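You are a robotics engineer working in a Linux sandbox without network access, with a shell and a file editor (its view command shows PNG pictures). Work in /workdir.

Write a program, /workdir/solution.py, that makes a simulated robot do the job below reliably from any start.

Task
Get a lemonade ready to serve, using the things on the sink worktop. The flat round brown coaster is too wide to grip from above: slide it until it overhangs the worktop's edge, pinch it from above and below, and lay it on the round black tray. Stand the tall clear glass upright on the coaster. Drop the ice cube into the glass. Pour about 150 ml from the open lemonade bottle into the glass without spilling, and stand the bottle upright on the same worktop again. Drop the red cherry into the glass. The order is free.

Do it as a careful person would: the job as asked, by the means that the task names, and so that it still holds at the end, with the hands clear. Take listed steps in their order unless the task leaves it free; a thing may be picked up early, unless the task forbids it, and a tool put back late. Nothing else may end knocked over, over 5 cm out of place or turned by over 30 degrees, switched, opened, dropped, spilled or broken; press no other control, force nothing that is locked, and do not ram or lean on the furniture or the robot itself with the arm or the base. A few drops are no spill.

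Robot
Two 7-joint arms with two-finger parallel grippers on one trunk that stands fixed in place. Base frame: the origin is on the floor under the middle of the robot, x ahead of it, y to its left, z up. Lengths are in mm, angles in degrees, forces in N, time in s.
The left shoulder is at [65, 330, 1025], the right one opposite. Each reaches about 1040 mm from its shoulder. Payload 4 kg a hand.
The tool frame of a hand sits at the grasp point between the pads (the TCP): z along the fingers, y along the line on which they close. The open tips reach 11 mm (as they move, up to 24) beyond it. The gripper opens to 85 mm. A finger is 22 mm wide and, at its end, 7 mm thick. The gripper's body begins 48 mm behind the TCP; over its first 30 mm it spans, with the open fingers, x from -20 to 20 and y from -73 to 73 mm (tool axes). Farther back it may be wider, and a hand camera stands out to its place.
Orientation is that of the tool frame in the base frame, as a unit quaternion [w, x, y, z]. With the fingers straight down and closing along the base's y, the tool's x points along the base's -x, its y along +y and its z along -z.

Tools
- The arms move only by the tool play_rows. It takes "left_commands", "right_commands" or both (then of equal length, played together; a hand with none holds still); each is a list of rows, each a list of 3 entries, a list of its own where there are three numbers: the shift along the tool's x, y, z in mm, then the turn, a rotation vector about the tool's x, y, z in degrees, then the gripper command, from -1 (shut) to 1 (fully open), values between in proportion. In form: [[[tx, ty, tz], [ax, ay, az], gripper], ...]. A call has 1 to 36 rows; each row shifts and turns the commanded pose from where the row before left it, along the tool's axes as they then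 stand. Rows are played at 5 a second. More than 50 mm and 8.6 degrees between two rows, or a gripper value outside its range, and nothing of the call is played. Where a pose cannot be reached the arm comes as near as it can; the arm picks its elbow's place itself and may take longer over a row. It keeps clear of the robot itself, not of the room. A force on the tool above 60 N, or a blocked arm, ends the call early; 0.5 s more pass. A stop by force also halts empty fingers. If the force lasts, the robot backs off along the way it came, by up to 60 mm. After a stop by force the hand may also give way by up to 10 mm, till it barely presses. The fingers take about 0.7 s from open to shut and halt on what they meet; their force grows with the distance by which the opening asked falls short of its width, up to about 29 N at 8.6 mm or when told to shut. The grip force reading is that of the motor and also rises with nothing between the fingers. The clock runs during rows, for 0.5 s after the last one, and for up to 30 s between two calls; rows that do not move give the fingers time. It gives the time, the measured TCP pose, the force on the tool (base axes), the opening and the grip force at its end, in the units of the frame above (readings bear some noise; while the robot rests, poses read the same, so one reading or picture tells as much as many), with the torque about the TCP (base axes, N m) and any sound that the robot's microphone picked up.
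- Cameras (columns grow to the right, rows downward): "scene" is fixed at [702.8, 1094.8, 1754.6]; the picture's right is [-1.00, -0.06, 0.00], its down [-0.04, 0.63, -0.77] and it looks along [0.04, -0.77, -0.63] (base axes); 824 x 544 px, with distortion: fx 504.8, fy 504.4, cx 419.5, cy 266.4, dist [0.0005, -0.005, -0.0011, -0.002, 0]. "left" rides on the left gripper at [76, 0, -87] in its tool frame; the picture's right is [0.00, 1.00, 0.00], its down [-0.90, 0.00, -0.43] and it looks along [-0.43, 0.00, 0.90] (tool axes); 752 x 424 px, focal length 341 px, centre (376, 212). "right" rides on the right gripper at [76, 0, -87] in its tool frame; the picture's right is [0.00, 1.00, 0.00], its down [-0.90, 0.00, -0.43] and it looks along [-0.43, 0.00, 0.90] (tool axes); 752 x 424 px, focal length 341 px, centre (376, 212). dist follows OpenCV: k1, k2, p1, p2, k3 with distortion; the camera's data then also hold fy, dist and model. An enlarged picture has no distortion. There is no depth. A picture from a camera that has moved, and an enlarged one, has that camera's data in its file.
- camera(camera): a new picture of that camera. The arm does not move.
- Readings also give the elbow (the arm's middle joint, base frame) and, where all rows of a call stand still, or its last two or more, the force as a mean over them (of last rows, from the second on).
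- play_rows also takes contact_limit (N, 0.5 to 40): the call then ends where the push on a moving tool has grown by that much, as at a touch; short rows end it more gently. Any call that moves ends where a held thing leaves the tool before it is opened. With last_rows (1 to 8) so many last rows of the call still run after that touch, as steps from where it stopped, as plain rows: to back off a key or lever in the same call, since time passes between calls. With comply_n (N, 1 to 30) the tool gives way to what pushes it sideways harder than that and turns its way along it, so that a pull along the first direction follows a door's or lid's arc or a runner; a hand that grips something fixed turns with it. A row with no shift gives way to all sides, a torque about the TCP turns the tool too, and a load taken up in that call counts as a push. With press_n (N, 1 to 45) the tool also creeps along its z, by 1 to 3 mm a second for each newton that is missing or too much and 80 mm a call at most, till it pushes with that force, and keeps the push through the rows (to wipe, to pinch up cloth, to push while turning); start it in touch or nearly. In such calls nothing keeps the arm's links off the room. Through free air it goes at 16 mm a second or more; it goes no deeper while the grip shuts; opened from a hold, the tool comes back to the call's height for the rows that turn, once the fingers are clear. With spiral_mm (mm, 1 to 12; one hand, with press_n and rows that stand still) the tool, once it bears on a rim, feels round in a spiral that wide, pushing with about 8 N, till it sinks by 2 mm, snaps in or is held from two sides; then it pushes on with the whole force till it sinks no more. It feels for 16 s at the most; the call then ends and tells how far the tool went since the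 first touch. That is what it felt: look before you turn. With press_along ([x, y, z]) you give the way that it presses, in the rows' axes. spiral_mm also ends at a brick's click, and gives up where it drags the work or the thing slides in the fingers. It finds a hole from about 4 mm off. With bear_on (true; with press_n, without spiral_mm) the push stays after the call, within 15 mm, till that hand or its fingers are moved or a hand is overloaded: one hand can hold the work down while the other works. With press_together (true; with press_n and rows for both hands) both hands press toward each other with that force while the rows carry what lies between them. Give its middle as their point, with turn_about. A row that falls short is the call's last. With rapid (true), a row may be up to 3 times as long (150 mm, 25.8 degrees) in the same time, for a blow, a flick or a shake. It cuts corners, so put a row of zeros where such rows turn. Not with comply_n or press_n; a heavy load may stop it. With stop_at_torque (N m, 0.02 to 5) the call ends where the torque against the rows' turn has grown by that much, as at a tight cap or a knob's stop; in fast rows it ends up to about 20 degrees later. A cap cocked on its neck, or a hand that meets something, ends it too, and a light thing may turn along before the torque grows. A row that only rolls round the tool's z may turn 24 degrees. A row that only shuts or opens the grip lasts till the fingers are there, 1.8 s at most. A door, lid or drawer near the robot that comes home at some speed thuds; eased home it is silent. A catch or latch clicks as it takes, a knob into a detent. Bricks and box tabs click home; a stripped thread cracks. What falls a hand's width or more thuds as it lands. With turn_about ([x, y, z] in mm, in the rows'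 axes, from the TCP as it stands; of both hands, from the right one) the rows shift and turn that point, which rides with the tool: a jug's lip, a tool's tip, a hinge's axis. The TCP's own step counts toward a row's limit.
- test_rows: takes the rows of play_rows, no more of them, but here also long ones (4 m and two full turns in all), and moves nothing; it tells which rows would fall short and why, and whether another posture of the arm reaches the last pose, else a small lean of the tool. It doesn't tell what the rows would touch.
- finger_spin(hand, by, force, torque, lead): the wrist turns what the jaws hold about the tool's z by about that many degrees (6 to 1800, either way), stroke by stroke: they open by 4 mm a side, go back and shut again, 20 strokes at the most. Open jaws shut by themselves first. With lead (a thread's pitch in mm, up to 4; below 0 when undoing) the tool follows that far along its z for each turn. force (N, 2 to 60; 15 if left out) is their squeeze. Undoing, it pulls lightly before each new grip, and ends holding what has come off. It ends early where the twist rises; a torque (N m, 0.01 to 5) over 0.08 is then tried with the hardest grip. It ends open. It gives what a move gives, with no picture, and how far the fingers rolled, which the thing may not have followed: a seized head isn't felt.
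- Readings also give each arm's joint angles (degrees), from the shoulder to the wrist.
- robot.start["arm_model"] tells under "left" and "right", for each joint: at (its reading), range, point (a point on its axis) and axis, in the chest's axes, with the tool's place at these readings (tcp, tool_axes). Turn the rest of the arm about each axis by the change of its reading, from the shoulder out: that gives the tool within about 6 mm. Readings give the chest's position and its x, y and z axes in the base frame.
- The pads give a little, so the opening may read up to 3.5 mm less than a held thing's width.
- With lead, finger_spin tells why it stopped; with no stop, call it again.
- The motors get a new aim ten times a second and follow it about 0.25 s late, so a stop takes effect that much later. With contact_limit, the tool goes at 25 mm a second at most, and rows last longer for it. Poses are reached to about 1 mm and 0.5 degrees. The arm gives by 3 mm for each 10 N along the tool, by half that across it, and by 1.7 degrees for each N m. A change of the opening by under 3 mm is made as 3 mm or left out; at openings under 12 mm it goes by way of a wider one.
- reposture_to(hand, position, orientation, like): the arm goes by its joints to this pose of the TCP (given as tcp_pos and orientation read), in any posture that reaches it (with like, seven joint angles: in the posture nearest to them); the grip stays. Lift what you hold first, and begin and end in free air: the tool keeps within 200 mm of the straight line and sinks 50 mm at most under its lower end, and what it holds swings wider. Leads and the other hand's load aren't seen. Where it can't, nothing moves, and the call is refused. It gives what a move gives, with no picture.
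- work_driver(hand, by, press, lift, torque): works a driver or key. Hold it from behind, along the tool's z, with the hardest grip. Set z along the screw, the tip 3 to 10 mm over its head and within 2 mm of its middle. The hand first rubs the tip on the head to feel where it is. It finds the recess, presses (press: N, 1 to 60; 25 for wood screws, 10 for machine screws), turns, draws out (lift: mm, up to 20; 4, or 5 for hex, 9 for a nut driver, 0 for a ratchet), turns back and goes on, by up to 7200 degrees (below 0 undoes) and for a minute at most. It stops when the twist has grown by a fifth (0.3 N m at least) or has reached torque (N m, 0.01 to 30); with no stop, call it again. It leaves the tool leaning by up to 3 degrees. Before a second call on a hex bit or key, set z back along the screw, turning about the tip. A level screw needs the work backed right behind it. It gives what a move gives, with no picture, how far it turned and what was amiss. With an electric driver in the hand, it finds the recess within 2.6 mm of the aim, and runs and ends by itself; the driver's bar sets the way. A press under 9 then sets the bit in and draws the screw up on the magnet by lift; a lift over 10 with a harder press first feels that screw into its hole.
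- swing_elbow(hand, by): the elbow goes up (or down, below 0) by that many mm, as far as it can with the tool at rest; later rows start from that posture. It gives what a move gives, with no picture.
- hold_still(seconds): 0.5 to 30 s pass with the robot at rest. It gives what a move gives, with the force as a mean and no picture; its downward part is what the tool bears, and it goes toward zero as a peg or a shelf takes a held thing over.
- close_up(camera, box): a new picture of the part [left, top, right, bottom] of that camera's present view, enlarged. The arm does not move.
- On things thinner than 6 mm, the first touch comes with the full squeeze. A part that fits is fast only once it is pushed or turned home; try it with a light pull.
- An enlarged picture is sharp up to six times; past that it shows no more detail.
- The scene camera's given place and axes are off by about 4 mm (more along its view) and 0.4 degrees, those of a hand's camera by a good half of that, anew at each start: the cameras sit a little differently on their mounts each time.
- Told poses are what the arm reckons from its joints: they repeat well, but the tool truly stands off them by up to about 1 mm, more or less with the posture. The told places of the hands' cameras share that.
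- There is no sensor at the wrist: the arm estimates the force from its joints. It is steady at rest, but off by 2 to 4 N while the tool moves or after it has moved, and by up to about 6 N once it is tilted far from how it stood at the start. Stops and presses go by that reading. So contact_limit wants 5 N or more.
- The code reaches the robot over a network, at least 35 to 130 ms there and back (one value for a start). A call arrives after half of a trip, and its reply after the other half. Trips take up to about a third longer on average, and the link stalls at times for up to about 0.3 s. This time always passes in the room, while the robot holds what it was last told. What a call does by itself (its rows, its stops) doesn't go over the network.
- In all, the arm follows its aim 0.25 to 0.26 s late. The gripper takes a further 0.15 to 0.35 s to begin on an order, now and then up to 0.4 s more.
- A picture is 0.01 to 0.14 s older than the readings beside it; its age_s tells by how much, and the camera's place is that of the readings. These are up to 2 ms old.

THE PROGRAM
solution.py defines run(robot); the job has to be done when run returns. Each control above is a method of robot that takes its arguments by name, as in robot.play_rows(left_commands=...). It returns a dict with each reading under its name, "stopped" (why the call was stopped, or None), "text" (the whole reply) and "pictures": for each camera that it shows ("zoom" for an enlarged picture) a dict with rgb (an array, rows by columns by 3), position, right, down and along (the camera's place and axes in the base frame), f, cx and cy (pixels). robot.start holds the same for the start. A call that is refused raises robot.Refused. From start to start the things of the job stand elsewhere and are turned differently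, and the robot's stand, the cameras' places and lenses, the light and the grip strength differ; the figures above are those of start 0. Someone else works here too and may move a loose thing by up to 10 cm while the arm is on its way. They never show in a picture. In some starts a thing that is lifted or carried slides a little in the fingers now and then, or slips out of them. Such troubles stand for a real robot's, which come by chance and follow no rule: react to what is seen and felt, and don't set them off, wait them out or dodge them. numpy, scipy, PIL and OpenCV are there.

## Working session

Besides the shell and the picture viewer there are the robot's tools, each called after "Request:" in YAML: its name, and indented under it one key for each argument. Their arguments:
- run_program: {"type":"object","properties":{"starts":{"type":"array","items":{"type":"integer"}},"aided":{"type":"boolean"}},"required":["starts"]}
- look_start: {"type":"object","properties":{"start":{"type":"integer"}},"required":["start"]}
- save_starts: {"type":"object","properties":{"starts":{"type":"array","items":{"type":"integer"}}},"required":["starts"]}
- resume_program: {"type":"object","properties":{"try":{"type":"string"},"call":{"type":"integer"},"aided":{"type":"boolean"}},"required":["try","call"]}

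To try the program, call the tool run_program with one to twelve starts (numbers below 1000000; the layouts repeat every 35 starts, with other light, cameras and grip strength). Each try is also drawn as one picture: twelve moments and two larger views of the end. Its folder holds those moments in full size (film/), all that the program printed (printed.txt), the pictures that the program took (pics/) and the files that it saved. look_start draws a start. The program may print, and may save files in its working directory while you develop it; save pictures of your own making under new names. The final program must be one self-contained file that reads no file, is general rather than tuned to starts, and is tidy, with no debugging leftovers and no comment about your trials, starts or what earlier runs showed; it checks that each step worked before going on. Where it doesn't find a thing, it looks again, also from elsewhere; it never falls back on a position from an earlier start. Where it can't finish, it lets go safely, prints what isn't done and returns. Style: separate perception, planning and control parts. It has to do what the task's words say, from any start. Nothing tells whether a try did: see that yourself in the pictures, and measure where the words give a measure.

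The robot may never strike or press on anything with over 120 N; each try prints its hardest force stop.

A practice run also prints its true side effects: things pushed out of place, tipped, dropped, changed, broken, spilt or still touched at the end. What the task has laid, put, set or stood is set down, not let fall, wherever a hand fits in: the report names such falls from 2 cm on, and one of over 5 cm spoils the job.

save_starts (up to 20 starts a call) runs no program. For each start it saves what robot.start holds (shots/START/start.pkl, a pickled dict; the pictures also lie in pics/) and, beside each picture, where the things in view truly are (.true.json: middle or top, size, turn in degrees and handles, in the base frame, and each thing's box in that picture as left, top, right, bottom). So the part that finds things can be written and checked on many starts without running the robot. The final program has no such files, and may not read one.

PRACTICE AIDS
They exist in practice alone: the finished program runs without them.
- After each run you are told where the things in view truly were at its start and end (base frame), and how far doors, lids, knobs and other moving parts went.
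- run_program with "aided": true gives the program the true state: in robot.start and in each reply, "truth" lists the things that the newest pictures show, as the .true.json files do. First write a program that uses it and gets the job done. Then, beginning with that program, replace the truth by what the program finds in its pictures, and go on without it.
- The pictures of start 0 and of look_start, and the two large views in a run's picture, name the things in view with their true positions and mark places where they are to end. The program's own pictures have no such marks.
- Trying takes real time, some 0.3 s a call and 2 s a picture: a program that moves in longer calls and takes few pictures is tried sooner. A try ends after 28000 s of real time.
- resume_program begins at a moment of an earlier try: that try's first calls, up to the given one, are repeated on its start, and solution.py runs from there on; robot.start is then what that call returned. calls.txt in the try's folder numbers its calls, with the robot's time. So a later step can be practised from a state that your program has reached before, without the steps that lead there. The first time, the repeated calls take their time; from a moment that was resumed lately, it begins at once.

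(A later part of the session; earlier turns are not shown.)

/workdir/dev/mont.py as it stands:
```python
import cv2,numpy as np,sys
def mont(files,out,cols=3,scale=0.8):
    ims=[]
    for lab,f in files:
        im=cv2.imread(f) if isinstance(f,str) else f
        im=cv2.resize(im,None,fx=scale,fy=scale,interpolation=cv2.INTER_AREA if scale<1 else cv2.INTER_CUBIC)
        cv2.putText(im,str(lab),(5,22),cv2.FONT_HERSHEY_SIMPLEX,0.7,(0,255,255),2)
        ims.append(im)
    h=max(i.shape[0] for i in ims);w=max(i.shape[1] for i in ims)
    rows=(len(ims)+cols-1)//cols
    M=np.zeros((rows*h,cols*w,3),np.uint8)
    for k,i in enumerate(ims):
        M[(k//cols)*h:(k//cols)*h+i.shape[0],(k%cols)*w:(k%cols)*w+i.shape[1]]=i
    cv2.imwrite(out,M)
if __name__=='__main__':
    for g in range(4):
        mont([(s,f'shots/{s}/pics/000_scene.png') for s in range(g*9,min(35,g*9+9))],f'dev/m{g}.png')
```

View /workdir/dev/v.png

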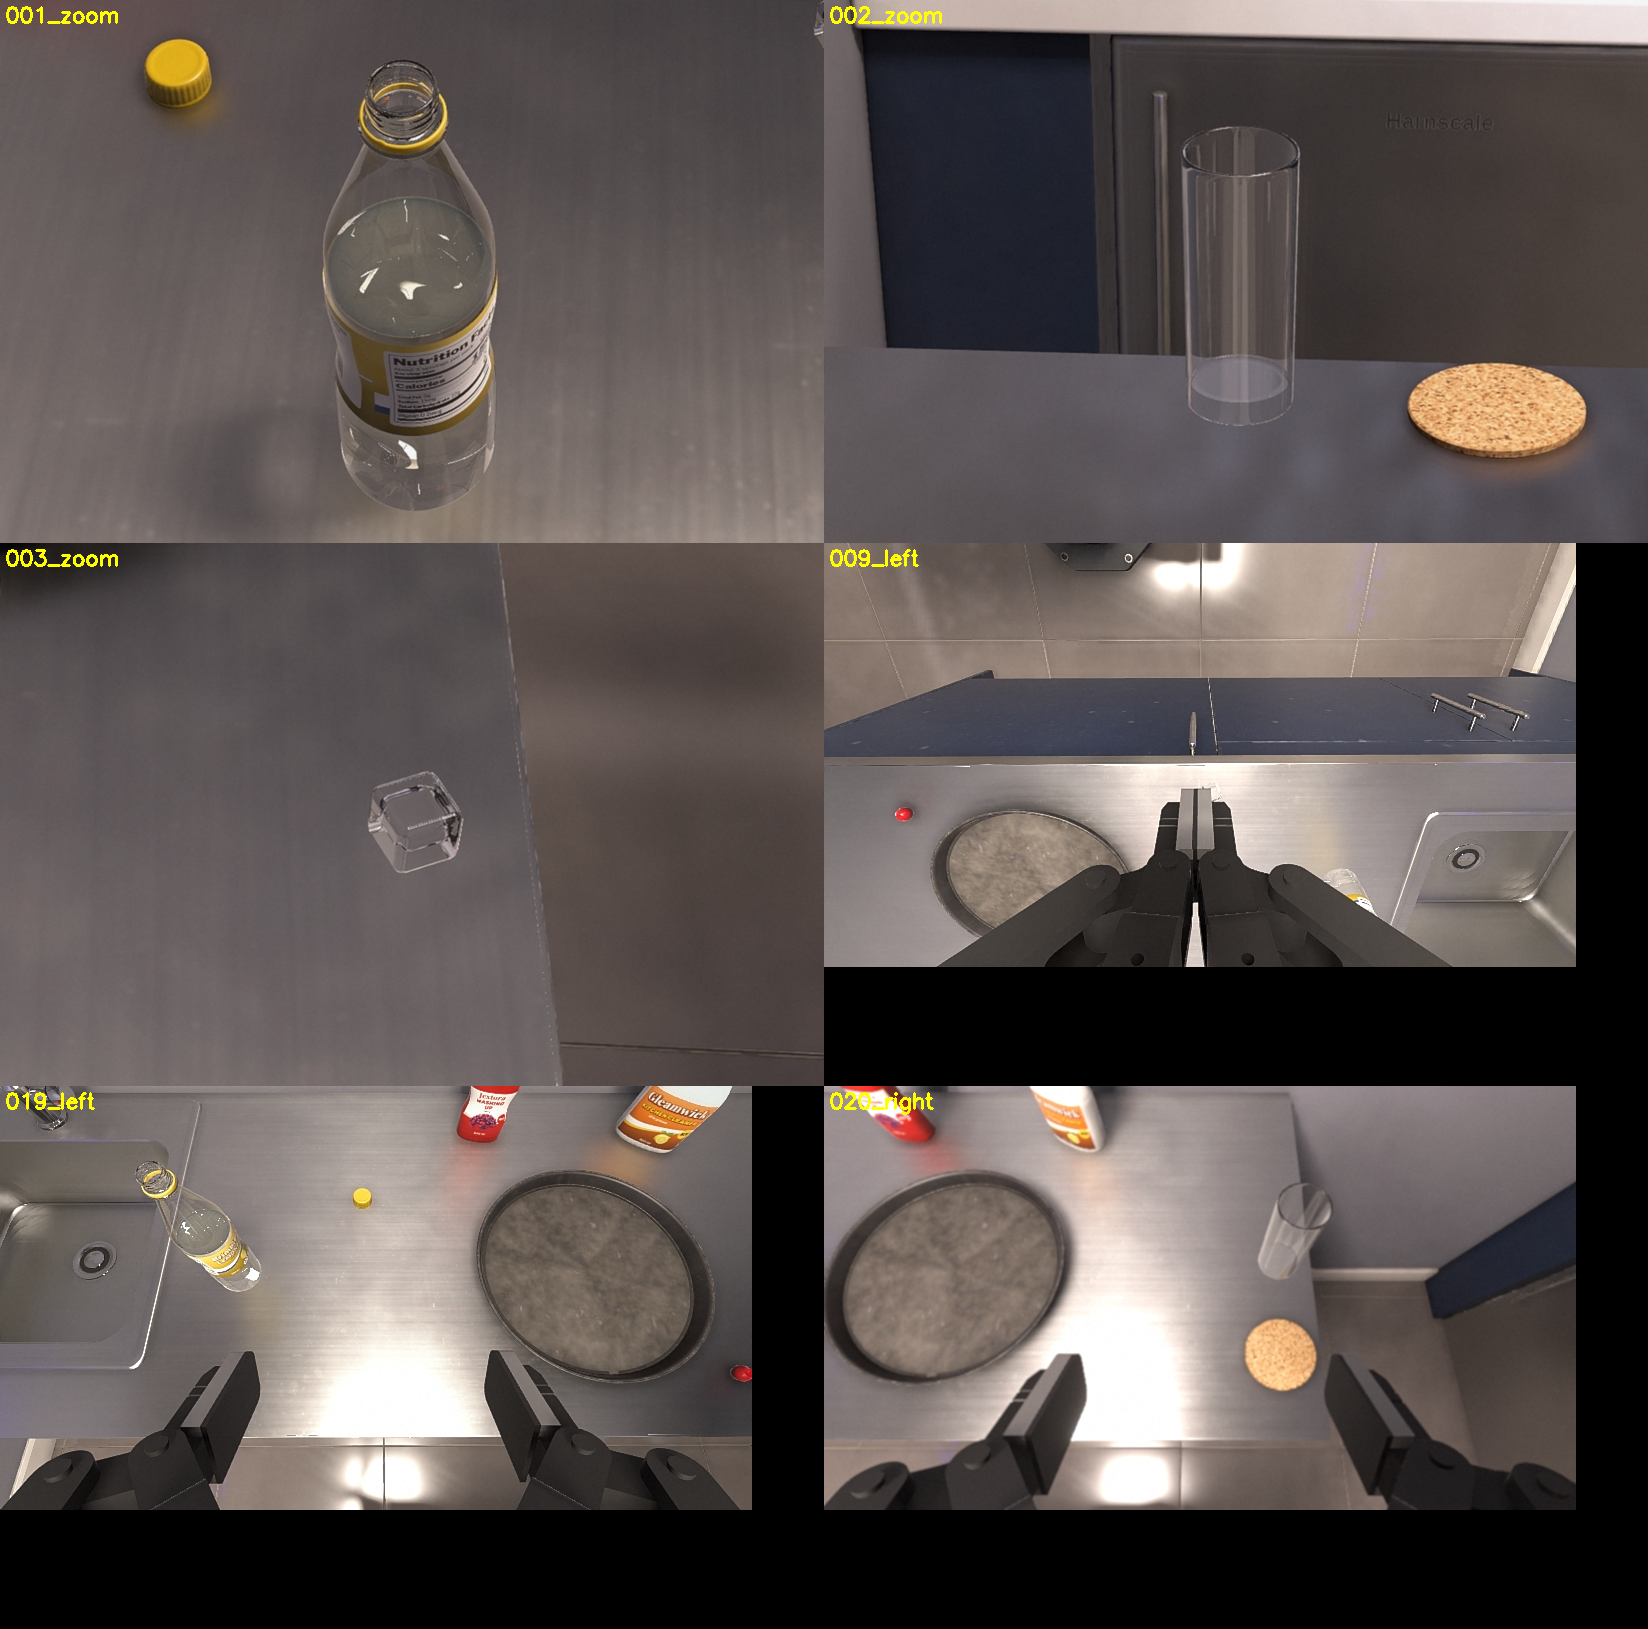

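```bash
cd /workdir; mkdir -p src
cat > src/10_geometry.py <<'E'


# ======================================================================
# Geometry
# ======================================================================

UP = np.array([0.0, 0.0, 1.0])


def vec(xy, z):
    return np.array([xy[0], xy[1], z], float)


def unit(v):
    return v / np.linalg.norm(v, axis=-1, keepdims=True)


def heading(degrees):
    """The level unit vector with this azimuth."""
    a = np.radians(degrees)
    return np.array([np.cos(a), np.sin(a), 0.0])


def azimuth_of(v):
    return float(np.degrees(np.arctan2(v[1], v[0])))


def wrap(degrees, period=360.0):
    return (degrees + period / 2) % period - period / 2


def apart(a, b):
    """Level distance between two points."""
    return float(np.hypot(a[0] - b[0], a[1] - b[1]))


def turn(axis, degrees):
    return Rotation.from_rotvec(np.asarray(axis, float) * np.radians(degrees)).as_matrix()


def aim(azimuth, pitch, roll=0.0):
    """Tool axes: fingers toward the azimuth, pitched down; camera on top at roll 0."""
    level, p = heading(azimuth), np.radians(pitch)
    z = level * np.cos(p) - UP * np.sin(p)
    x = level * np.sin(p) + UP * np.cos(p)
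    return np.column_stack([x, np.cross(z, x), z]) @ turn(UP, roll)


def circle(radius, count):
    a = np.arange(count) * 2 * np.pi / count
    return radius * np.column_stack([np.cos(a), np.sin(a), np.zeros(count)])


@dataclass
class Pose:
    p: np.ndarray
    R: np.ndarray

    def moved(self, shift):
        return Pose(self.p + shift, self.R)

    def backed(self, distance):
        return self.moved(-distance * self.R[:, 2])

    def at_height(self, z):
        return Pose(vec(self.p, z), self.R)

    def place(self, points):
        """Points in the tool frame, given in the base frame."""
        return self.p + np.asarray(points, float) @ self.R.T

    def local(self, points):
        return (np.asarray(points, float) - self.p) @ self.R

    def gap(self, other):
        """Distance in mm and angle in degrees to another pose."""
        cosine = (np.trace(self.R.T @ other.R) - 1) / 2
        return (float(np.linalg.norm(other.p - self.p)),
                float(np.degrees(np.arccos(np.clip(cosine, -1, 1)))))

    def toward(self, other, shares):
        """Poses at these shares of the straight way to another pose."""
        spin = Rotation.from_matrix(self.R.T @ other.R).as_rotvec()
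        turns = Rotation.from_rotvec(np.outer(shares, spin)).as_matrix()
        return [Pose(self.p + s * (other.p - self.p), self.R @ t) for s, t in zip(shares, turns)]


def holding(point, at, R):
    """The pose with axes R that puts a point of the tool frame at a place."""
    return Pose(at - R @ point, R)
E
cat > src/30_arm.py <<'E'


class Arm:
    """Kinematics of one arm, for many postures at once (angles in degrees)."""

    def __init__(self, model, chest, chest_axes):
        axes = np.array(chest_axes, float)
        self.rest = np.array(model["at"])
        self.low, self.high = np.array(model["range"]).T
        self.points = np.array(chest) + np.array(model["point"]) @ axes
        self.axes = unit(np.array(model["axis"]) @ axes)
        self.tcp = np.array(chest) + np.array(model["tcp"]) @ axes
        self.tool = (np.array(model["tool_axes"]) @ axes).T
        self.skews = np.array([np.cross(np.eye(3), a) for a in self.axes])
        self.shoulder = vec(self.points[0], self.points[1][2])

    def forward(self, q):
        """TCP, tool axes, and a point on and the direction of each joint's axis."""
        angles = np.radians(q - self.rest)
        R, t = np.tile(np.eye(3), (len(q), 1, 1)), np.zeros((len(q), 3))
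        points, axes = [], []
        for k, skew in enumerate(self.skews):
            points.append(R @ self.points[k] + t)
            axes.append(R @ self.axes[k])
            a = angles[:, k, None, None]
            R = R @ (np.eye(3) + np.sin(a) * skew + (1 - np.cos(a)) * (skew @ skew))
            t = points[-1] - R @ self.points[k]
        return R @ self.tcp + t, R @ self.tool, np.stack(points, 1), np.stack(axes, 1)

    def solve(self, q, p, R, rounds):
        """Postures near q that reach the poses with a high elbow, and what they miss in mm."""
        lever = 250.0
        for step in range(rounds + 1):
            at, axes_now, points, axes = self.forward(q)
            spin = Rotation.from_matrix(R @ axes_now.transpose(0, 2, 1)).as_rotvec()
            error = np.hstack([p - at, lever * spin])
            miss = np.linalg.norm(error, axis=1)
            if step == rounds:
                return q, miss
            J = np.concatenate([np.cross(axes, at[:, None] - points), lever * axes], 2)
            inverse = J @ np.linalg.inv(J.transpose(0, 2, 1) @ J + 100.0 * np.eye(6))
            wish = np.zeros_like(q)
            if step < rounds - 2:
                wish[:, :3] = np.cross(axes[:, :3], points[:, 3:4] - points[:, :3])[..., 2] / 1500
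                wish[:, 2] -= 0.05 * np.radians(q[:, 2])
                wish += 0.01 * (np.maximum(self.low + 25 - q, 0) - np.maximum(q - self.high + 25, 0))
            error -= np.einsum("njk,nj->nk", J, wish)
            change = np.degrees(wish + np.einsum("njk,nk->nj", inverse, error))
            change /= np.maximum(1.0, np.abs(change).max(1, keepdims=True) / 25.0)
            q = np.clip(q + change, self.low, self.high)

    def seeds(self, p, R, bend):
        """Plain elbow-up postures from which to solve for these poses."""
        wrist = p - 310.0 * R[:, :, 2] - self.shoulder
        q = np.tile([0.0, 25.0, 0.0, 95.0, 0.0, bend, 0.0], (len(p), 1))
        q[:, 0] = np.degrees(np.arctan2(wrist[:, 1], wrist[:, 0])) * np.sign(self.axes[0][2])
        _, axes_now, _, axes = self.forward(q)
        sense = np.sign(np.einsum("nk,nk->n", axes[:, 6], axes_now[:, :, 2]))
        rest = axes_now.transpose(0, 2, 1) @ R
        roll = np.arctan2(rest[:, 1, 0] - rest[:, 0, 1], rest[:, 0, 0] + rest[:, 1, 1])
        q[:, 6] = np.degrees(roll) * sense
        return np.clip(q, self.low, self.high)

    def slack(self, q):
        """Degrees left to the nearest joint limit."""
        return np.minimum(q - self.low, self.high - q).min(-1)
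E
cat > src/00_head.py <<'E'
"""Serve a lemonade."""
from dataclasses import dataclass

import cv2
import numpy as np
from scipy import ndimage, optimize
from scipy.spatial.transform import Rotation
E
cat > dev/exp_base.py <<'E'

import pickle, time
class H:
    def __init__(s,robot,side):
        s.robot,s.side=robot,side; s.r=robot.start; s.g=1.0
        st=pickle.load(open('/workdir/shots/0/start.pkl','rb')) if 'arm_model' not in robot.start else robot.start
        s.arm=Arm(st['arm_model'][side],st['chest position'],st['chest axes'])
        if side+'_tcp_pos' not in s.r: s.r=robot.hold_still(seconds=0.5)
        if s.r[side+'_finger_force']>10: s.g=-1.0
    @property
    def pose(s):
        q=s.r[s.side+'_orientation']
        return Pose(np.array(s.r[s.side+'_tcp_pos']),Rotation.from_quat([*q[1:],q[0]]).as_matrix())
    def log(s,tag):
        r=s.r;k=s.side+'_'
        extra=[l for l in r['text'].split('\n') if not l.startswith(('left_','right_','chest','clock')) and 'joints allow' not in l]
        print(f"{r['clock']:6.1f} {s.side[0]} {tag:10s}",r[k+'tcp_pos'],'F',r.get(k+'mean force',r[k+'wrist_force']),'T',r[k+'torque'],'w',r[k+'gripper_width'],r[k+'finger_force'],'q',[round(x) for x in r[k+'joint angles']],r['stopped'] or '',extra or '')
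    def rows(s,poses,step=40,deg=8,grips=None):
        a=s.pose;out=[]
        for i,b in enumerate(poses):
            d,ang=a.gap(b);n=max(1,int(np.ceil(max(d/step,ang/deg))))
            c=a
            for e in a.toward(b,np.arange(1,n+1)/n):
                out.append([[float(x) for x in c.local(e.p)],[float(x) for x in np.degrees(Rotation.from_matrix(c.R.T@e.R).as_rotvec())],s.g if grips is None else grips[i]]);c=e
            a=b
        if grips is not None: s.g=grips[-1]
        return out
    def go(s,*poses,step=40,deg=8,tag='go',grips=None,**kw):
        rows=s.rows(poses,step,deg,grips)
        for i in range(0,len(rows),36):
            s.r=s.robot.play_rows(**{s.side+'_commands':rows[i:i+36]},**kw); s.log(tag)
            if s.r['stopped']: break
    def grip(s,w):
        s.g=float(w/42.5-1); s.r=s.robot.play_rows(**{s.side+'_commands':[[[0,0,0],[0,0,0],s.g]]}); s.log('grip')
    def ik(s,P):
        best=None
        for b in (50,-50):
            q,m=s.arm.solve(s.arm.seeds(P.p[None],P.R[None],b),P.p[None],P.R[None],40)
            sc=m[0]-s.arm.slack(q)[0]*0.01+abs(q[0,4])*0.002
            if best is None or sc<best[0]: best=(sc,q[0],m[0])
        return best[1:]
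    def rep(s,P):
        q,m=s.ik(P); print('   ik',q.round(),round(m,1))
        u=Rotation.from_matrix(P.R).as_quat()
        s.r=s.robot.reposture_to(hand=s.side,position=[float(x) for x in P.p],orientation=[float(u[3]),*map(float,u[:3])],like=[float(x) for x in q]); s.log('rep')
    def still(s,t=1):
        s.r=s.robot.hold_still(seconds=t); s.log('still')
def proj(p,X):
    d=np.array(X)-p['position']; z=d@p['along']
    return p['cx']+p['f']*(d@p['right'])/z, p['cy']+p['f']*(d@p['down'])/z, z
def zoom(robot,X,r):
    p=SCENE[0];u,v,z=proj(p,X);h=r*p['f']/z
    u=np.clip(u,1.5*h,824-1.5*h);v=np.clip(v,h,544-h)
    return robot.close_up(camera='scene',box=[int(u-h*1.5),int(v-h),int(u+h*1.5),int(v+h)])
SCENE=[None]
def truth(r,name=None):
    T={t['name']:t for t in r['truth']}
    if name: print('   truth',T.get(name)); return np.array(T[name]['centre'])
    return T
E
cat > dev/build.sh <<'E'
#!/bin/bash
cd /workdir; cat src/*.py "$@" > solution.py; python3 -m py_compile solution.py
E
chmod +x dev/build.sh
cat > dev/exp1.py <<'E'
def run(robot):
    SCENE[0]=robot.start['pictures']['scene']
    R=H(robot,'right');L=H(robot,'left')
    c=truth(robot.start,'coaster');tray=truth(robot.start,'round tray');edge=tray[0]-230
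    # slide by pressing
    O=aim(0,75)
    tip=np.array([0,0,24.])
    R.grip(0)
    top=holding(tip,vec(c+[10,0,0],916+3),O)
    R.rep(top.at_height(1200))
    R.go(top.moved(UP*15))
    R.go(top.moved(-UP*10),step=3,contact_limit=5,tag='touch')
    zoom(robot,c,120)
    R.go(R.pose.moved(np.array([edge+14-c[0],40,0])),step=12,tag='drag')
    c=truth(zoom(robot,vec([edge,c[1]],930),120),'coaster')
    R.go(R.pose.moved(UP*60))
    R.grip(50)
    c=truth(robot.camera(camera='right'),'coaster')
    R.go(R.pose.at_height(1120))
    az=35
    O=aim(az,0,90)
    pin=holding(tip,vec(c,913)-heading(az)*32,O)
    R.rep(pin.backed(60).at_height(1120))
    R.go(pin.backed(60))
    robot.camera(camera='right')
    R.go(pin,step=12)
    zoom(robot,c,120)
    R.grip(0)
    truth(zoom(robot,c,120),'coaster')
    robot.camera(camera='right')
    R.go(R.pose.moved(UP*80),step=20)
    c=truth(zoom(robot,R.pose.p,150),'coaster')
    loc=R.pose.local(c);print('in hand',loc)
    far=loc+np.array([0,0,50.])
    O=aim(30,32,90)
    lay=holding(far,vec(tray,914+3)+heading(30)*50,O)
    R.go(lay.moved(UP*70),step=30)
    R.go(lay.moved(UP*2),step=10)
    truth(zoom(robot,tray,150),'coaster')
    for w in (20,35,50,60):
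        R.grip(w)
        truth(robot.camera(camera='right'),'coaster')
    zoom(robot,tray,150)
    R.go(R.pose.moved(-heading(30)*25),step=6)
    truth(zoom(robot,tray,150),'coaster')
    R.go(R.pose.backed(60),R.pose.backed(60).at_height(1150))
    c=truth(robot.camera(camera='right'),'coaster')
    # glass
    g=truth(robot.camera(camera='scene'),'tall glass')
    R.grip(85)
    az=-10
    G=Pose(vec(g,1010),aim(az,10))
    R.rep(G.backed(130).at_height(1150))
    R.go(G.backed(130));robot.camera(camera='right')
    R.go(G.backed(70));robot.camera(camera='right')
    R.go(G,step=15);R.grip(0);robot.camera(camera='right')
    R.still()
    R.go(R.pose.moved(UP*45),step=15);R.still()
    truth(robot.camera(camera='right'),'tall glass')
    P=Pose(vec(c,1010+10+35),aim(50,10))
    R.go(P,step=30);R.still()
    R.go(P.moved(-UP*30),step=10);R.still();R.still(3)
    truth(robot.camera(camera='right'),'tall glass')
    # bottle
    b=truth(robot.camera(camera='scene'),'lemonade bottle')
    B=Pose(vec(b,1010),aim(15,0))
    L.rep(B.backed(130).at_height(1200));R.still()
    L.go(B.backed(130));robot.camera(camera='left')
    L.go(B,step=15);L.still();L.grip(0);robot.camera(camera='left')
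    L.go(L.pose.moved(UP*45),step=10);L.still();R.still()
    truth(robot.camera(camera='scene'),'lemonade bottle')
E
dev/build.sh dev/exp_base.py dev/exp1.py; python3 - <<'E'
import sys; sys.path.insert(0,'/workdir')
import solution as S, pickle, numpy as np, time
st=pickle.load(open('/workdir/shots/0/start.pkl','rb'))
class Rb: start=st
R=S.H(Rb,'right');L=S.H(Rb,'left')
print(R.arm.forward(np.array([[11.9, -4.4, 10.5, 84.5, 2.2, 54.7, -1.6]]))[:2])
print(L.arm.forward(np.array([[91.0, -26.6, 61.1, 85.0, 43.4, 66.0, -26.5]]))[:2])
P=S.Pose
for h,p in [(R,P(np.array([650,-441,1200.]),S.aim(0,75))),(R,P(np.array([650,-441,940.]),S.aim(0,75))),(R,P(np.array([460,-470,913.]),S.aim(35,0,90))),(R,P(np.array([460,-470,1120.]),S.aim(35,0,90))),(R,P(np.array([730,20,960.]),S.aim(30,32,90))),(R,P(np.array([787,-449,1010.]),S.aim(-10,10))),(L,P(np.array([766,587,1010.]),S.aim(15,0)))]:
    t=time.time();q,m=h.ik(p);print(q.round(),m,time.time()-t)
E
```

```text
(array([[ 559.46419793, -329.44362295, 1279.87578492]]), array([[[ 0.70524685, -0.00168403,  0.70896023],
        [ 0.001647  , -0.99999076, -0.00401329],
        [ 0.70896044,  0.00399801, -0.70523745]]]))
(array([[ 560.14310941,  379.49192276, 1279.857208  ]]), array([[[ 7.05512458e-01,  9.39145105e-05,  7.08698647e-01],
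        [ 1.64474906e-03, -9.99997794e-01, -1.50439614e-03],
        [ 7.08696830e-01,  2.22762049e-03, -7.05510606e-01]]]))
[-13.  34.  -2.  33.  -2.  98.  11.] 0.00022927843801869697 0.05335116386413574
[-14.  34.  -3.  81.  -2.  50.  13.] 4.900494086705625e-06 0.04270315170288086
[-66.  61.  -1. 122. -79.  89.  93.] 2.1895129416176782e-06 0.04149007797241211
[-69.  28.  -4. 123. -80.  93.  61.] 1.623611538872829e-06 0.042311668395996094
[ 23.  40.  -5.  95.   4. -13. -89.] 1.0419165044543217e-05 0.04083061218261719
[ -8.  42.   2. 109.  -1. -51.  -1.] 2.9378702216756783e-06 0.040856122970581055
[-24.  49.  -1. 107.   9. -67.  -3.] 2.673554708542746e-06 0.040259599685668945
```

Request:
run_program:
  starts: [0]
  aided: true

```text
start 0: the program ran to its end; ended at 111 s after 70 calls; force stops 2, the hardest at 76 N; side effects: highball is still touched; lemonade is still touched; picture: runs/004_start0/film.png
truly, at the start (base frame, mm): coaster middle [642.0, -441.0, 913.0], turned 153.0 degrees; round tray middle [770.0, 50.0, 922.0], turned 180.0 degrees; tall glass middle [787.0, -449.0, 985.0], turned 128.0 degrees; ice cube middle [573.0, 356.0, 922.0], turned 114.0 degrees; lemonade bottle middle [766.0, 587.0, 1026.0], turned -25.0 degrees; right sink unit worktop top [838.0, 90.0, 910.0], turned -90.0 degrees; cocktail cherry middle [610.0, -130.0, 919.0], turned 180.0 degrees
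truly, at the end (base frame, mm): coaster middle [638.0, -439.0, 913.0], turned 153.0 degrees; round tray middle [770.0, 50.0, 922.0], turned 180.0 degrees; tall glass middle [639.0, -439.0, 999.0], turned -175.0 degrees; ice cube middle [573.0, 356.0, 922.0], turned 114.0 degrees; lemonade bottle middle [767.0, 589.0, 1071.0], turned -25.0 degrees; right sink unit worktop top [838.0, 90.0, 910.0], turned -90.0 degrees; cocktail cherry middle [610.0, -130.0, 919.0], turned 180.0 degrees; lid middle [900.0, 400.0, 918.0], turned 180.0 degrees
.9 28.3 q [-43, 46, -2, 92, 99, -82, -42]  ['stops so far: 3, the hardest at 76 N']
  83.5 r still      [638.4, -439.0, 1024.6] F [-0.84, -3.27, -5.24] T [-0.26, -0.61, 0.39] w 61.9 28.0 q [-43, 46, -2, 92, 99, -82, -42]  ['stops so far: 3, the hardest at 76 N']
  87.2 r still      [638.4, -439.0, 1024.6] F [-0.8, -3.27, -5.3] T [-0.27, -0.6, 0.36] w 61.9 27.6 q [-43, 46, -2, 92, 99, -82, -42]  ['stops so far: 3, the hardest at 76 N']
   truth {'name': 'tall glass', 'centre': [639.0, -439.0, 999.0], 'size': [64.0, 62.0, 150.0], 'yaw': -175.0, 'tilt': 1, 'foot_top_z': [924.0, 1075.0]}
   truth {'name': 'lemonade bottle', 'centre': [766.0, 587.0, 1026.0], 'size': [66.0, 66.0, 233.0], 'yaw': -25.0, 'tilt': 0, 'foot_top_z': [910.0, 1143.0]}
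   ik [-39.  15. -14. 123.  14. -48.  -6.] 0.0
  96.2 l rep        [640.5, 553.7, 1199.9] F [2.2, 0.5, 3.1] T [0.52, 0.22, 0.03] w 85.1 0.0 q [-37, 15, -11, 123, 15, -48, -8]  ['stops so far: 3, the hardest at 76 N']
  97.8 r still      [638.4, -439.0, 1024.6] F [-0.07, -2.71, -6.41] T [0.32, -0.52, 0.18] w 61.9 27.1 q [-43, 46, -2, 92, 99, -82, -42]  ['stops so far: 3, the hardest at 76 N']
  99.4 l go         [641.0, 553.7, 1009.5] F [-0.6, 0.6, 3.3] T [0.24, 0.26, 0.1] w 85.1 0.0 q [-34, 46, -9, 131, 13, -86, 6]  ['stops so far: 3, the hardest at 76 N']
 102.0 l go         [765.8, 587.6, 1010.2] F [0.6, -1.0, 4.2] T [0.26, 0.37, 0.27] w 85.1 0.1 q [-30, 50, -10, 107, 9, -66, 4]  ['stops so far: 3, the hardest at 76 N']
 103.6 l still      [765.4, 587.8, 1010.2] F [0.86, 0.44, 3.95] T [0.28, 0.36, 0.1] w 85.1 0.1 q [-30, 50, -10, 107, 9, -66, 4]  ['stops so far: 3, the hardest at 76 N']
 105.6 l grip       [765.5, 587.8, 1010.4] F [0.52, -1.01, 3.97] T [0.3, 0.35, 0.21] w 58.0 28.5 q [-30, 50, -10, 107, 10, -66, 3]  ['stops so far: 3, the hardest at 76 N']
 107.3 l go         [766.0, 588.3, 1055.3] F [1.3, 0.5, -0.6] T [0.26, 0.24, -0.16] w 58.0 28.6 q [-30, 44, -10, 107, 9, -60, 2]  ['stops so far: 3, the hardest at 76 N']
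 108.9 l still      [766.0, 588.1, 1054.6] F [1.34, 0.43, -0.54] T [0.26, 0.25, -0.17] w 58.0 28.4 q [-30, 44, -10, 107, 9, -60, 2]  ['stops so far: 3, the hardest at 76 N']
 110.5 r still      [638.5, -438.7, 1024.7] F [-0.03, -2.88, -6.37] T [0.16, -0.55, 0.1] w 61.9 28.0 q [-43, 46, -2, 92, 99, -82, -42]  ['stops so far: 3, the hardest at 76 N']
   truth {'name': 'lemonade bottle', 'centre': [767.0, 589.0, 1071.0], 'size': [66.0, 66.0, 233.0], 'yaw': -25.0, 'tilt': 1, 'foot_top_z': [954.0, 1188.0]}
```

```bash
cd /workdir; cat runs/004_start0/printed.txt | sed -e "s/'size': [^]]*\], //" -e "s/\['stops so far[^]]*\]//" | cut -c1-330 | head -62; ls runs/004_start0/pics/*.png | xargs -n1 basename | tr '\n' ' '
```

```text
   truth {'name': 'coaster', 'centre': [642.0, -441.0, 913.0], 'yaw': 153.0, 'tilt': 0, 'foot_top_z': [910.0, 916.0]}
   truth {'name': 'round tray', 'centre': [770.0, 50.0, 922.0], 'yaw': 180.0, 'tilt': 0, 'foot_top_z': [910.0, 934.0]}
   1.5 r grip       [252.9, -619.7, 1270.8] F [0.1, -0.03, -0.02] T [0.0, -0.01, 0.03] w 0.0 23.6 q [-45, 9, 16, 55, -3, 117, -121]  
   ik [-13.  33.  -2.  35.  -2.  98.  11.] 0.0
   9.0 r rep        [646.3, -440.3, 1200.3] F [-1.9, -1.8, -1.3] T [-0.12, -0.44, 0.16] w 0.0 23.4 q [-13, 33, -2, 35, -2, 98, 11]  
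  11.1 r go         [644.6, -440.8, 957.3] F [-0.2, -0.8, -1.0] T [-0.12, -0.17, 0.11] w 0.0 23.2 q [-14, 33, -2, 80, -2, 52, 13]  
  13.2 r touch      [645.4, -441.0, 941.9] F [0.2, -2.3, 1.2] T [0.12, -0.05, 0.49] w 0.0 23.5 q [-14, 34, -2, 82, -2, 50, 13] stopped in row 8 (right hand): the force on the tool changed by as much as was asked; the commanded pose now lies on the row's line, as far along as the tool got ["stopped in row 8 (right hand): the forc
  15.8 r drag       [557.4, -401.6, 943.3] F [1.2, -0.6, -0.6] T [0.16, 0.15, 0.14] w 0.0 23.7 q [-12, 22, -3, 101, -2, 42, 11]  
   truth {'name': 'coaster', 'centre': [638.0, -439.0, 913.0], 'yaw': 153.0, 'tilt': 0, 'foot_top_z': [910.0, 916.0]}
  17.0 r go         [557.2, -402.1, 1003.6] F [-0.3, -1.3, -1.5] T [-0.06, -0.07, 0.14] w 0.0 23.1 q [-12, 18, -3, 94, -2, 52, 11]  
  18.6 r grip       [557.3, -402.5, 1003.0] F [-0.18, -1.71, -0.09] T [0.12, -0.03, 0.17] w 50.1 0.0 q [-12, 19, -3, 94, -2, 52, 11]  
   truth {'name': 'coaster', 'centre': [638.0, -439.0, 913.0], 'yaw': 153.0, 'tilt': 0, 'foot_top_z': [910.0, 916.0]}
  20.0 r go         [557.3, -402.7, 1119.8] F [-0.1, -0.7, 1.1] T [-0.16, 0.05, 0.08] w 50.1 0.1 q [-12, 15, -3, 77, -2, 73, 10]  
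   ik [-59.  34.  -3. 110. -88.  90.  54.] 0.0
  25.2 r rep        [542.8, -506.2, 1119.5] F [0.1, -3.2, -3.3] T [-0.02, -0.46, 0.47] w 50.1 0.0 q [-59, 34, -3, 110, -88, 90, 54]  
  27.0 r go         [546.2, -509.9, 918.9] F [6.0, -12.5, 7.2] T [0.12, -0.86, 0.58] w 52.4 0.0 q [-58, 62, -2, 108, -88, 89, 80]  
  29.5 r go         [574.6, -493.4, 913.1] F [-33.4, -35.3, 17.0] T [-0.77, 0.46, 0.72] w 59.1 6.0 q [-54, 60, -3, 109, -92, 84, 79]  
  35.3 r grip       [574.9, -493.4, 912.9] F [-32.76, -35.2, 16.95] T [-0.85, 0.53, 0.56] w 59.1 5.9 q [-54, 59, -2, 109, -92, 84, 78]  
   truth {'name': 'coaster', 'centre': [638.0, -439.0, 913.0], 'yaw': 153.0, 'tilt': 0, 'foot_top_z': [910.0, 916.0]}
  37.2 r go         [584.0, -499.7, 927.9] F [-4.5, -16.0, 8.4] T [-0.3, -0.34, 0.98] w 30.5 13.1 q [-54, 52, -4, 111, -92, 75, 74] stopped in row 4 (right hand): the arm was blocked (hand on something outside); the commanded pose is now the measured one 
   truth {'name': 'coaster', 'centre': [638.0, -439.0, 913.0], 'yaw': 153.0, 'tilt': 0, 'foot_top_z': [910.0, 916.0]}
in hand [-22.99060894  -0.35149736  79.33352602]
  38.6 r go         [590.3, -497.1, 925.9] F [2.2, -6.9, -4.3] T [-0.26, -0.81, 0.27] w 34.7 10.1 q [-52, 46, -4, 114, -96, 66, 73] stopped in row 4 (right hand): the force on the tool passed its limit at 76 N (the readings are from after the stop); the commanded pose is now the measured one 
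  40.8 r go         [597.4, -495.8, 922.3] F [0.3, -7.7, 3.8] T [-0.11, -0.75, 0.29] w 51.2 0.4 q [-48, 41, -4, 116, -98, 56, 71] stopped in row 8 (right hand): the force on the tool passed its limit at 60 N (the readings are from after the stop); the commanded pose is now the measured one 
   truth {'name': 'coaster', 'centre': [638.0, -439.0, 913.0], 'yaw': 153.0, 'tilt': 0, 'foot_top_z': [910.0, 916.0]}
  46.5 r grip       [595.3, -499.0, 921.2] F [-1.35, -9.34, -0.84] T [-0.18, -0.23, 0.65] w 33.6 11.3 q [-48, 41, -4, 117, -99, 57, 72]  
   truth {'name': 'coaster', 'centre': [638.0, -439.0, 913.0], 'yaw': 153.0, 'tilt': 0, 'foot_top_z': [910.0, 916.0]}
  48.8 r grip       [594.0, -502.0, 922.0] F [-1.16, -6.27, 1.05] T [0.08, -0.52, 0.74] w 40.9 0.2 q [-48, 41, -4, 117, -99, 57, 72]  
   truth {'name': 'coaster', 'centre': [638.0, -439.0, 913.0], 'yaw': 153.0, 'tilt': 0, 'foot_top_z': [910.0, 916.0]}
  51.2 r grip       [593.8, -504.4, 924.5] F [-0.05, -6.38, 1.89] T [0.1, -0.42, 0.63] w 54.0 0.0 q [-49, 41, -4, 116, -98, 57, 71]  
   truth {'name': 'coaster', 'centre': [638.0, -439.0, 913.0], 'yaw': 153.0, 'tilt': 0, 'foot_top_z': [910.0, 916.0]}
  53.3 r grip       [594.7, -505.2, 927.4] F [0.84, -4.86, 1.63] T [0.06, -0.53, 0.54] w 62.7 0.0 q [-49, 40, -4, 116, -98, 57, 71]  
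   truth {'name': 'coaster', 'centre': [638.0, -439.0, 913.0], 'yaw': 153.0, 'tilt': 0, 'foot_top_z': [910.0, 916.0]}
  55.2 r go         [577.5, -506.1, 925.9] F [3.3, -3.2, 3.5] T [0.22, -0.58, 0.3] w 62.4 0.1 q [-50, 40, -3, 118, -96, 59, 72]  
   truth {'name': 'coaster', 'centre': [638.0, -439.0, 913.0], 'yaw': 153.0, 'tilt': 0, 'foot_top_z': [910.0, 916.0]}
  57.5 r go         [525.3, -529.4, 1145.7] F [-0.1, -3.5, -3.6] T [0.08, -0.66, 0.55] w 59.9 0.2 q [-55, 14, 2, 106, -72, 70, 30]  
   truth {'name': 'coaster', 'centre': [638.0, -439.0, 913.0], 'yaw': 153.0, 'tilt': 0, 'foot_top_z': [910.0, 916.0]}
   truth {'name': 'tall glass', 'centre': [787.0, -449.0, 985.0], 'yaw': 128.0, 'tilt': 0, 'foot_top_z': [910.0, 1060.0]}
  59.3 r grip       [525.3, -529.2, 1146.0] F [-0.18, -3.38, -3.32] T [0.03, -0.62, 0.53] w 84.8 0.0 q [-55, 14, 2, 106, -72, 71, 30]  
   ik [ -5.  12.   4. 125.  -1. -37.   0.] 0.0
  65.5 r rep        [661.2, -427.0, 1149.5] F [-0.4, -4.4, -2.1] T [-0.42, -0.35, 0.65] w 84.8 0.0 q [-7, 12, 2, 125, -2, -37, 1]  
  66.8 r go         [660.6, -426.5, 1033.5] F [-0.3, -3.6, -1.3] T [-0.42, -0.44, 0.85] w 84.8 0.0 q [-6, 30, 3, 133, 0, -63, -2]  
  67.9 r go         [719.6, -436.9, 1022.0] F [-1.5, -3.8, -0.5] T [-0.43, -0.42, 0.68] w 84.8 0.1 q [-6, 36, 4, 122, -1, -58, -2]  
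  69.7 r go         [786.8, -449.2, 1009.3] F [-1.7, -3.8, -2.4] T [-0.57, -0.49, 0.69] w 84.8 0.1 q [-6, 42, 4, 110, -1, -51, -2]  
  71.6 r grip       [786.5, -449.3, 1009.7] F [-1.93, -3.79, -2.23] T [-0.58, -0.51, 0.71] w 62.4 28.7 q [-6, 42, 4, 110, -1, -51, -2]  
  73.4 r still      [786.5, -449.3, 1009.7] F [-2.0, -3.72, -2.24] T [-0.58, -0.48, 0.68] w 62.4 28.2 q [-6, 42, 4, 110, -1, -51, -2]  
  74.7 r go         [786.7, -449.6, 1054.7] F [-1.8, -3.3, -4.4] T [-0.27, -0.53, 0.4] w 62.4 29.2 q [-6, 36, 4, 108, 0, -44, -2]  
  76.3 r still      [786.7, -449.6, 1054.5] F [-1.64, -3.32, -4.66] T [-0.25, -0.56, 0.41] w 62.4 28.8 q [-6, 36, 4, 108, 0, -44, -2]  
   truth {'name': 'tall glass', 'centre': [787.0, -450.0, 1030.0], 'yaw': 128.0, 'tilt': 0, 'foot_top_z': [955.0, 1105.0]}
  79.0 r go         [637.5, -439.3, 1055.4] F [0.1, -2.5, -5.9] T [0.34, -0.62, 0.52] w 62.4 28.3 q [-43, 44, -2, 91, 99, -83, -46]  
  80.7 r still      [637.8, -438.9, 1054.8] F [-0.25, -2.97, -5.87] T [0.34, -0.66, 0.56] w 62.4 28.8 q [-43, 44, -2, 91, 99, -83, -46]  
  81.9 r go         [638.5, -439.0, 1024.1] F [-0.7, -3.3, -5.3] T [-0.26, -0.59, 0.38] w 61.9 28.3 q [-43, 46, -2, 92, 99, -82, -42]  
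  83.5 r still      [638.4, -439.0, 1024.6] F [-0.84, -3.27, -5.24] T [-0.26, -0.61, 0.39] w 61.9 28.0 q [-43, 46, -2, 92, 99, -82, -42]  
  87.2 r still      [638.4, -439.0, 1024.6] F [-0.8, -3.27, -5.3] T [-0.27, -0.6, 0.36] w 61.9 27.6 q [-43, 46, -2, 92, 99, -82, -42]  
   truth {'name': 'tall glass', 'centre': [639.0, -439.0, 999.0], 'yaw': -175.0, 'tilt': 1, 'foot_top_z': [924.0, 1075.0]}
   truth {'name': 'lemonade bottle', 'centre': [766.0, 587.0, 1026.0], 'yaw': -25.0, 'tilt': 0, 'foot_top_z': [910.0, 1143.0]}
   ik [-39.  15. -14. 123.  14. -48.  -6.] 0.0
  96.2 l rep        [640.5, 553.7, 1199.9] F [2.2, 0.5, 3.1] T [0.52, 0.22, 0.03] w 85.1 0.0 q [-37, 15, -11, 123, 15, -48, -8]  
  97.8 r still      [638.4, -439.0, 1024.6] F [-0.07, -2.71, -6.41] T [0.32, -0.52, 0.18] w 61.9 27.1 q [-43, 46, -2, 92, 99, -82, -42]  
  99.4 l go         [641.0, 553.7, 1009.5] F [-0.6, 0.6, 3.3] T [0.24, 0.26, 0.1] w 85.1 0.0 q [-34, 46, -9, 131, 13, -86, 6]  
 102.0 l go         [765.8, 587.6, 1010.2] F [0.6, -1.0, 4.2] T [0.26, 0.37, 0.27] w 85.1 0.1 q [-30, 50, -10, 107, 9, -66, 4]  
 103.6 l still      [765.4, 587.8, 1010.2] F [0.86, 0.44, 3.95] T [0.28, 0.36, 0.1] w 85.1 0.1 q [-30, 50, -10, 107, 9, -66, 4]  
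000_left.png 000_right.png 000_scene.png 006_zoom.png 009_zoom.png 012_right.png 017_right.png 019_zoom.png 022_zoom.png 023_right.png 025_zoom.png 029_zoom.png 032_right.png 034_right.png 036_right.png 039_right.png 040_zoom.png 042_zoom.png 044_right.png 045_scene.png 050_right.png 052_right.png 056_right.png 060_right.png 068_right.png 069_scene.png 074_left.png 079_left.png 084_scene.png 
```

```bash
cd /workdir; cat > dev/pv.py <<'E'
import sys,glob; sys.path.insert(0,'/workdir/dev')
from mont import mont
run=glob.glob('/workdir/runs/%s*'%sys.argv[1])[0]
cols=int(sys.argv[2]);sc=float(sys.argv[3])
fs=[]
for n in sys.argv[4:]:
    if n.startswith('f'): fs+= [(n,f) for f in glob.glob(run+'/film/%02d_*.png'%int(n[1:]))]
    else: fs+=[(f.split('/')[-1][:-4],f) for f in sorted(glob.glob(run+'/pics/%03d_*.png'%int(n)))]
mont(fs,'/workdir/dev/v.png',cols=cols,scale=sc)
E
python3 dev/pv.py 004 3 0.8 6 19 50 52 56 68 74 79 84
```

```text
(no output)
```

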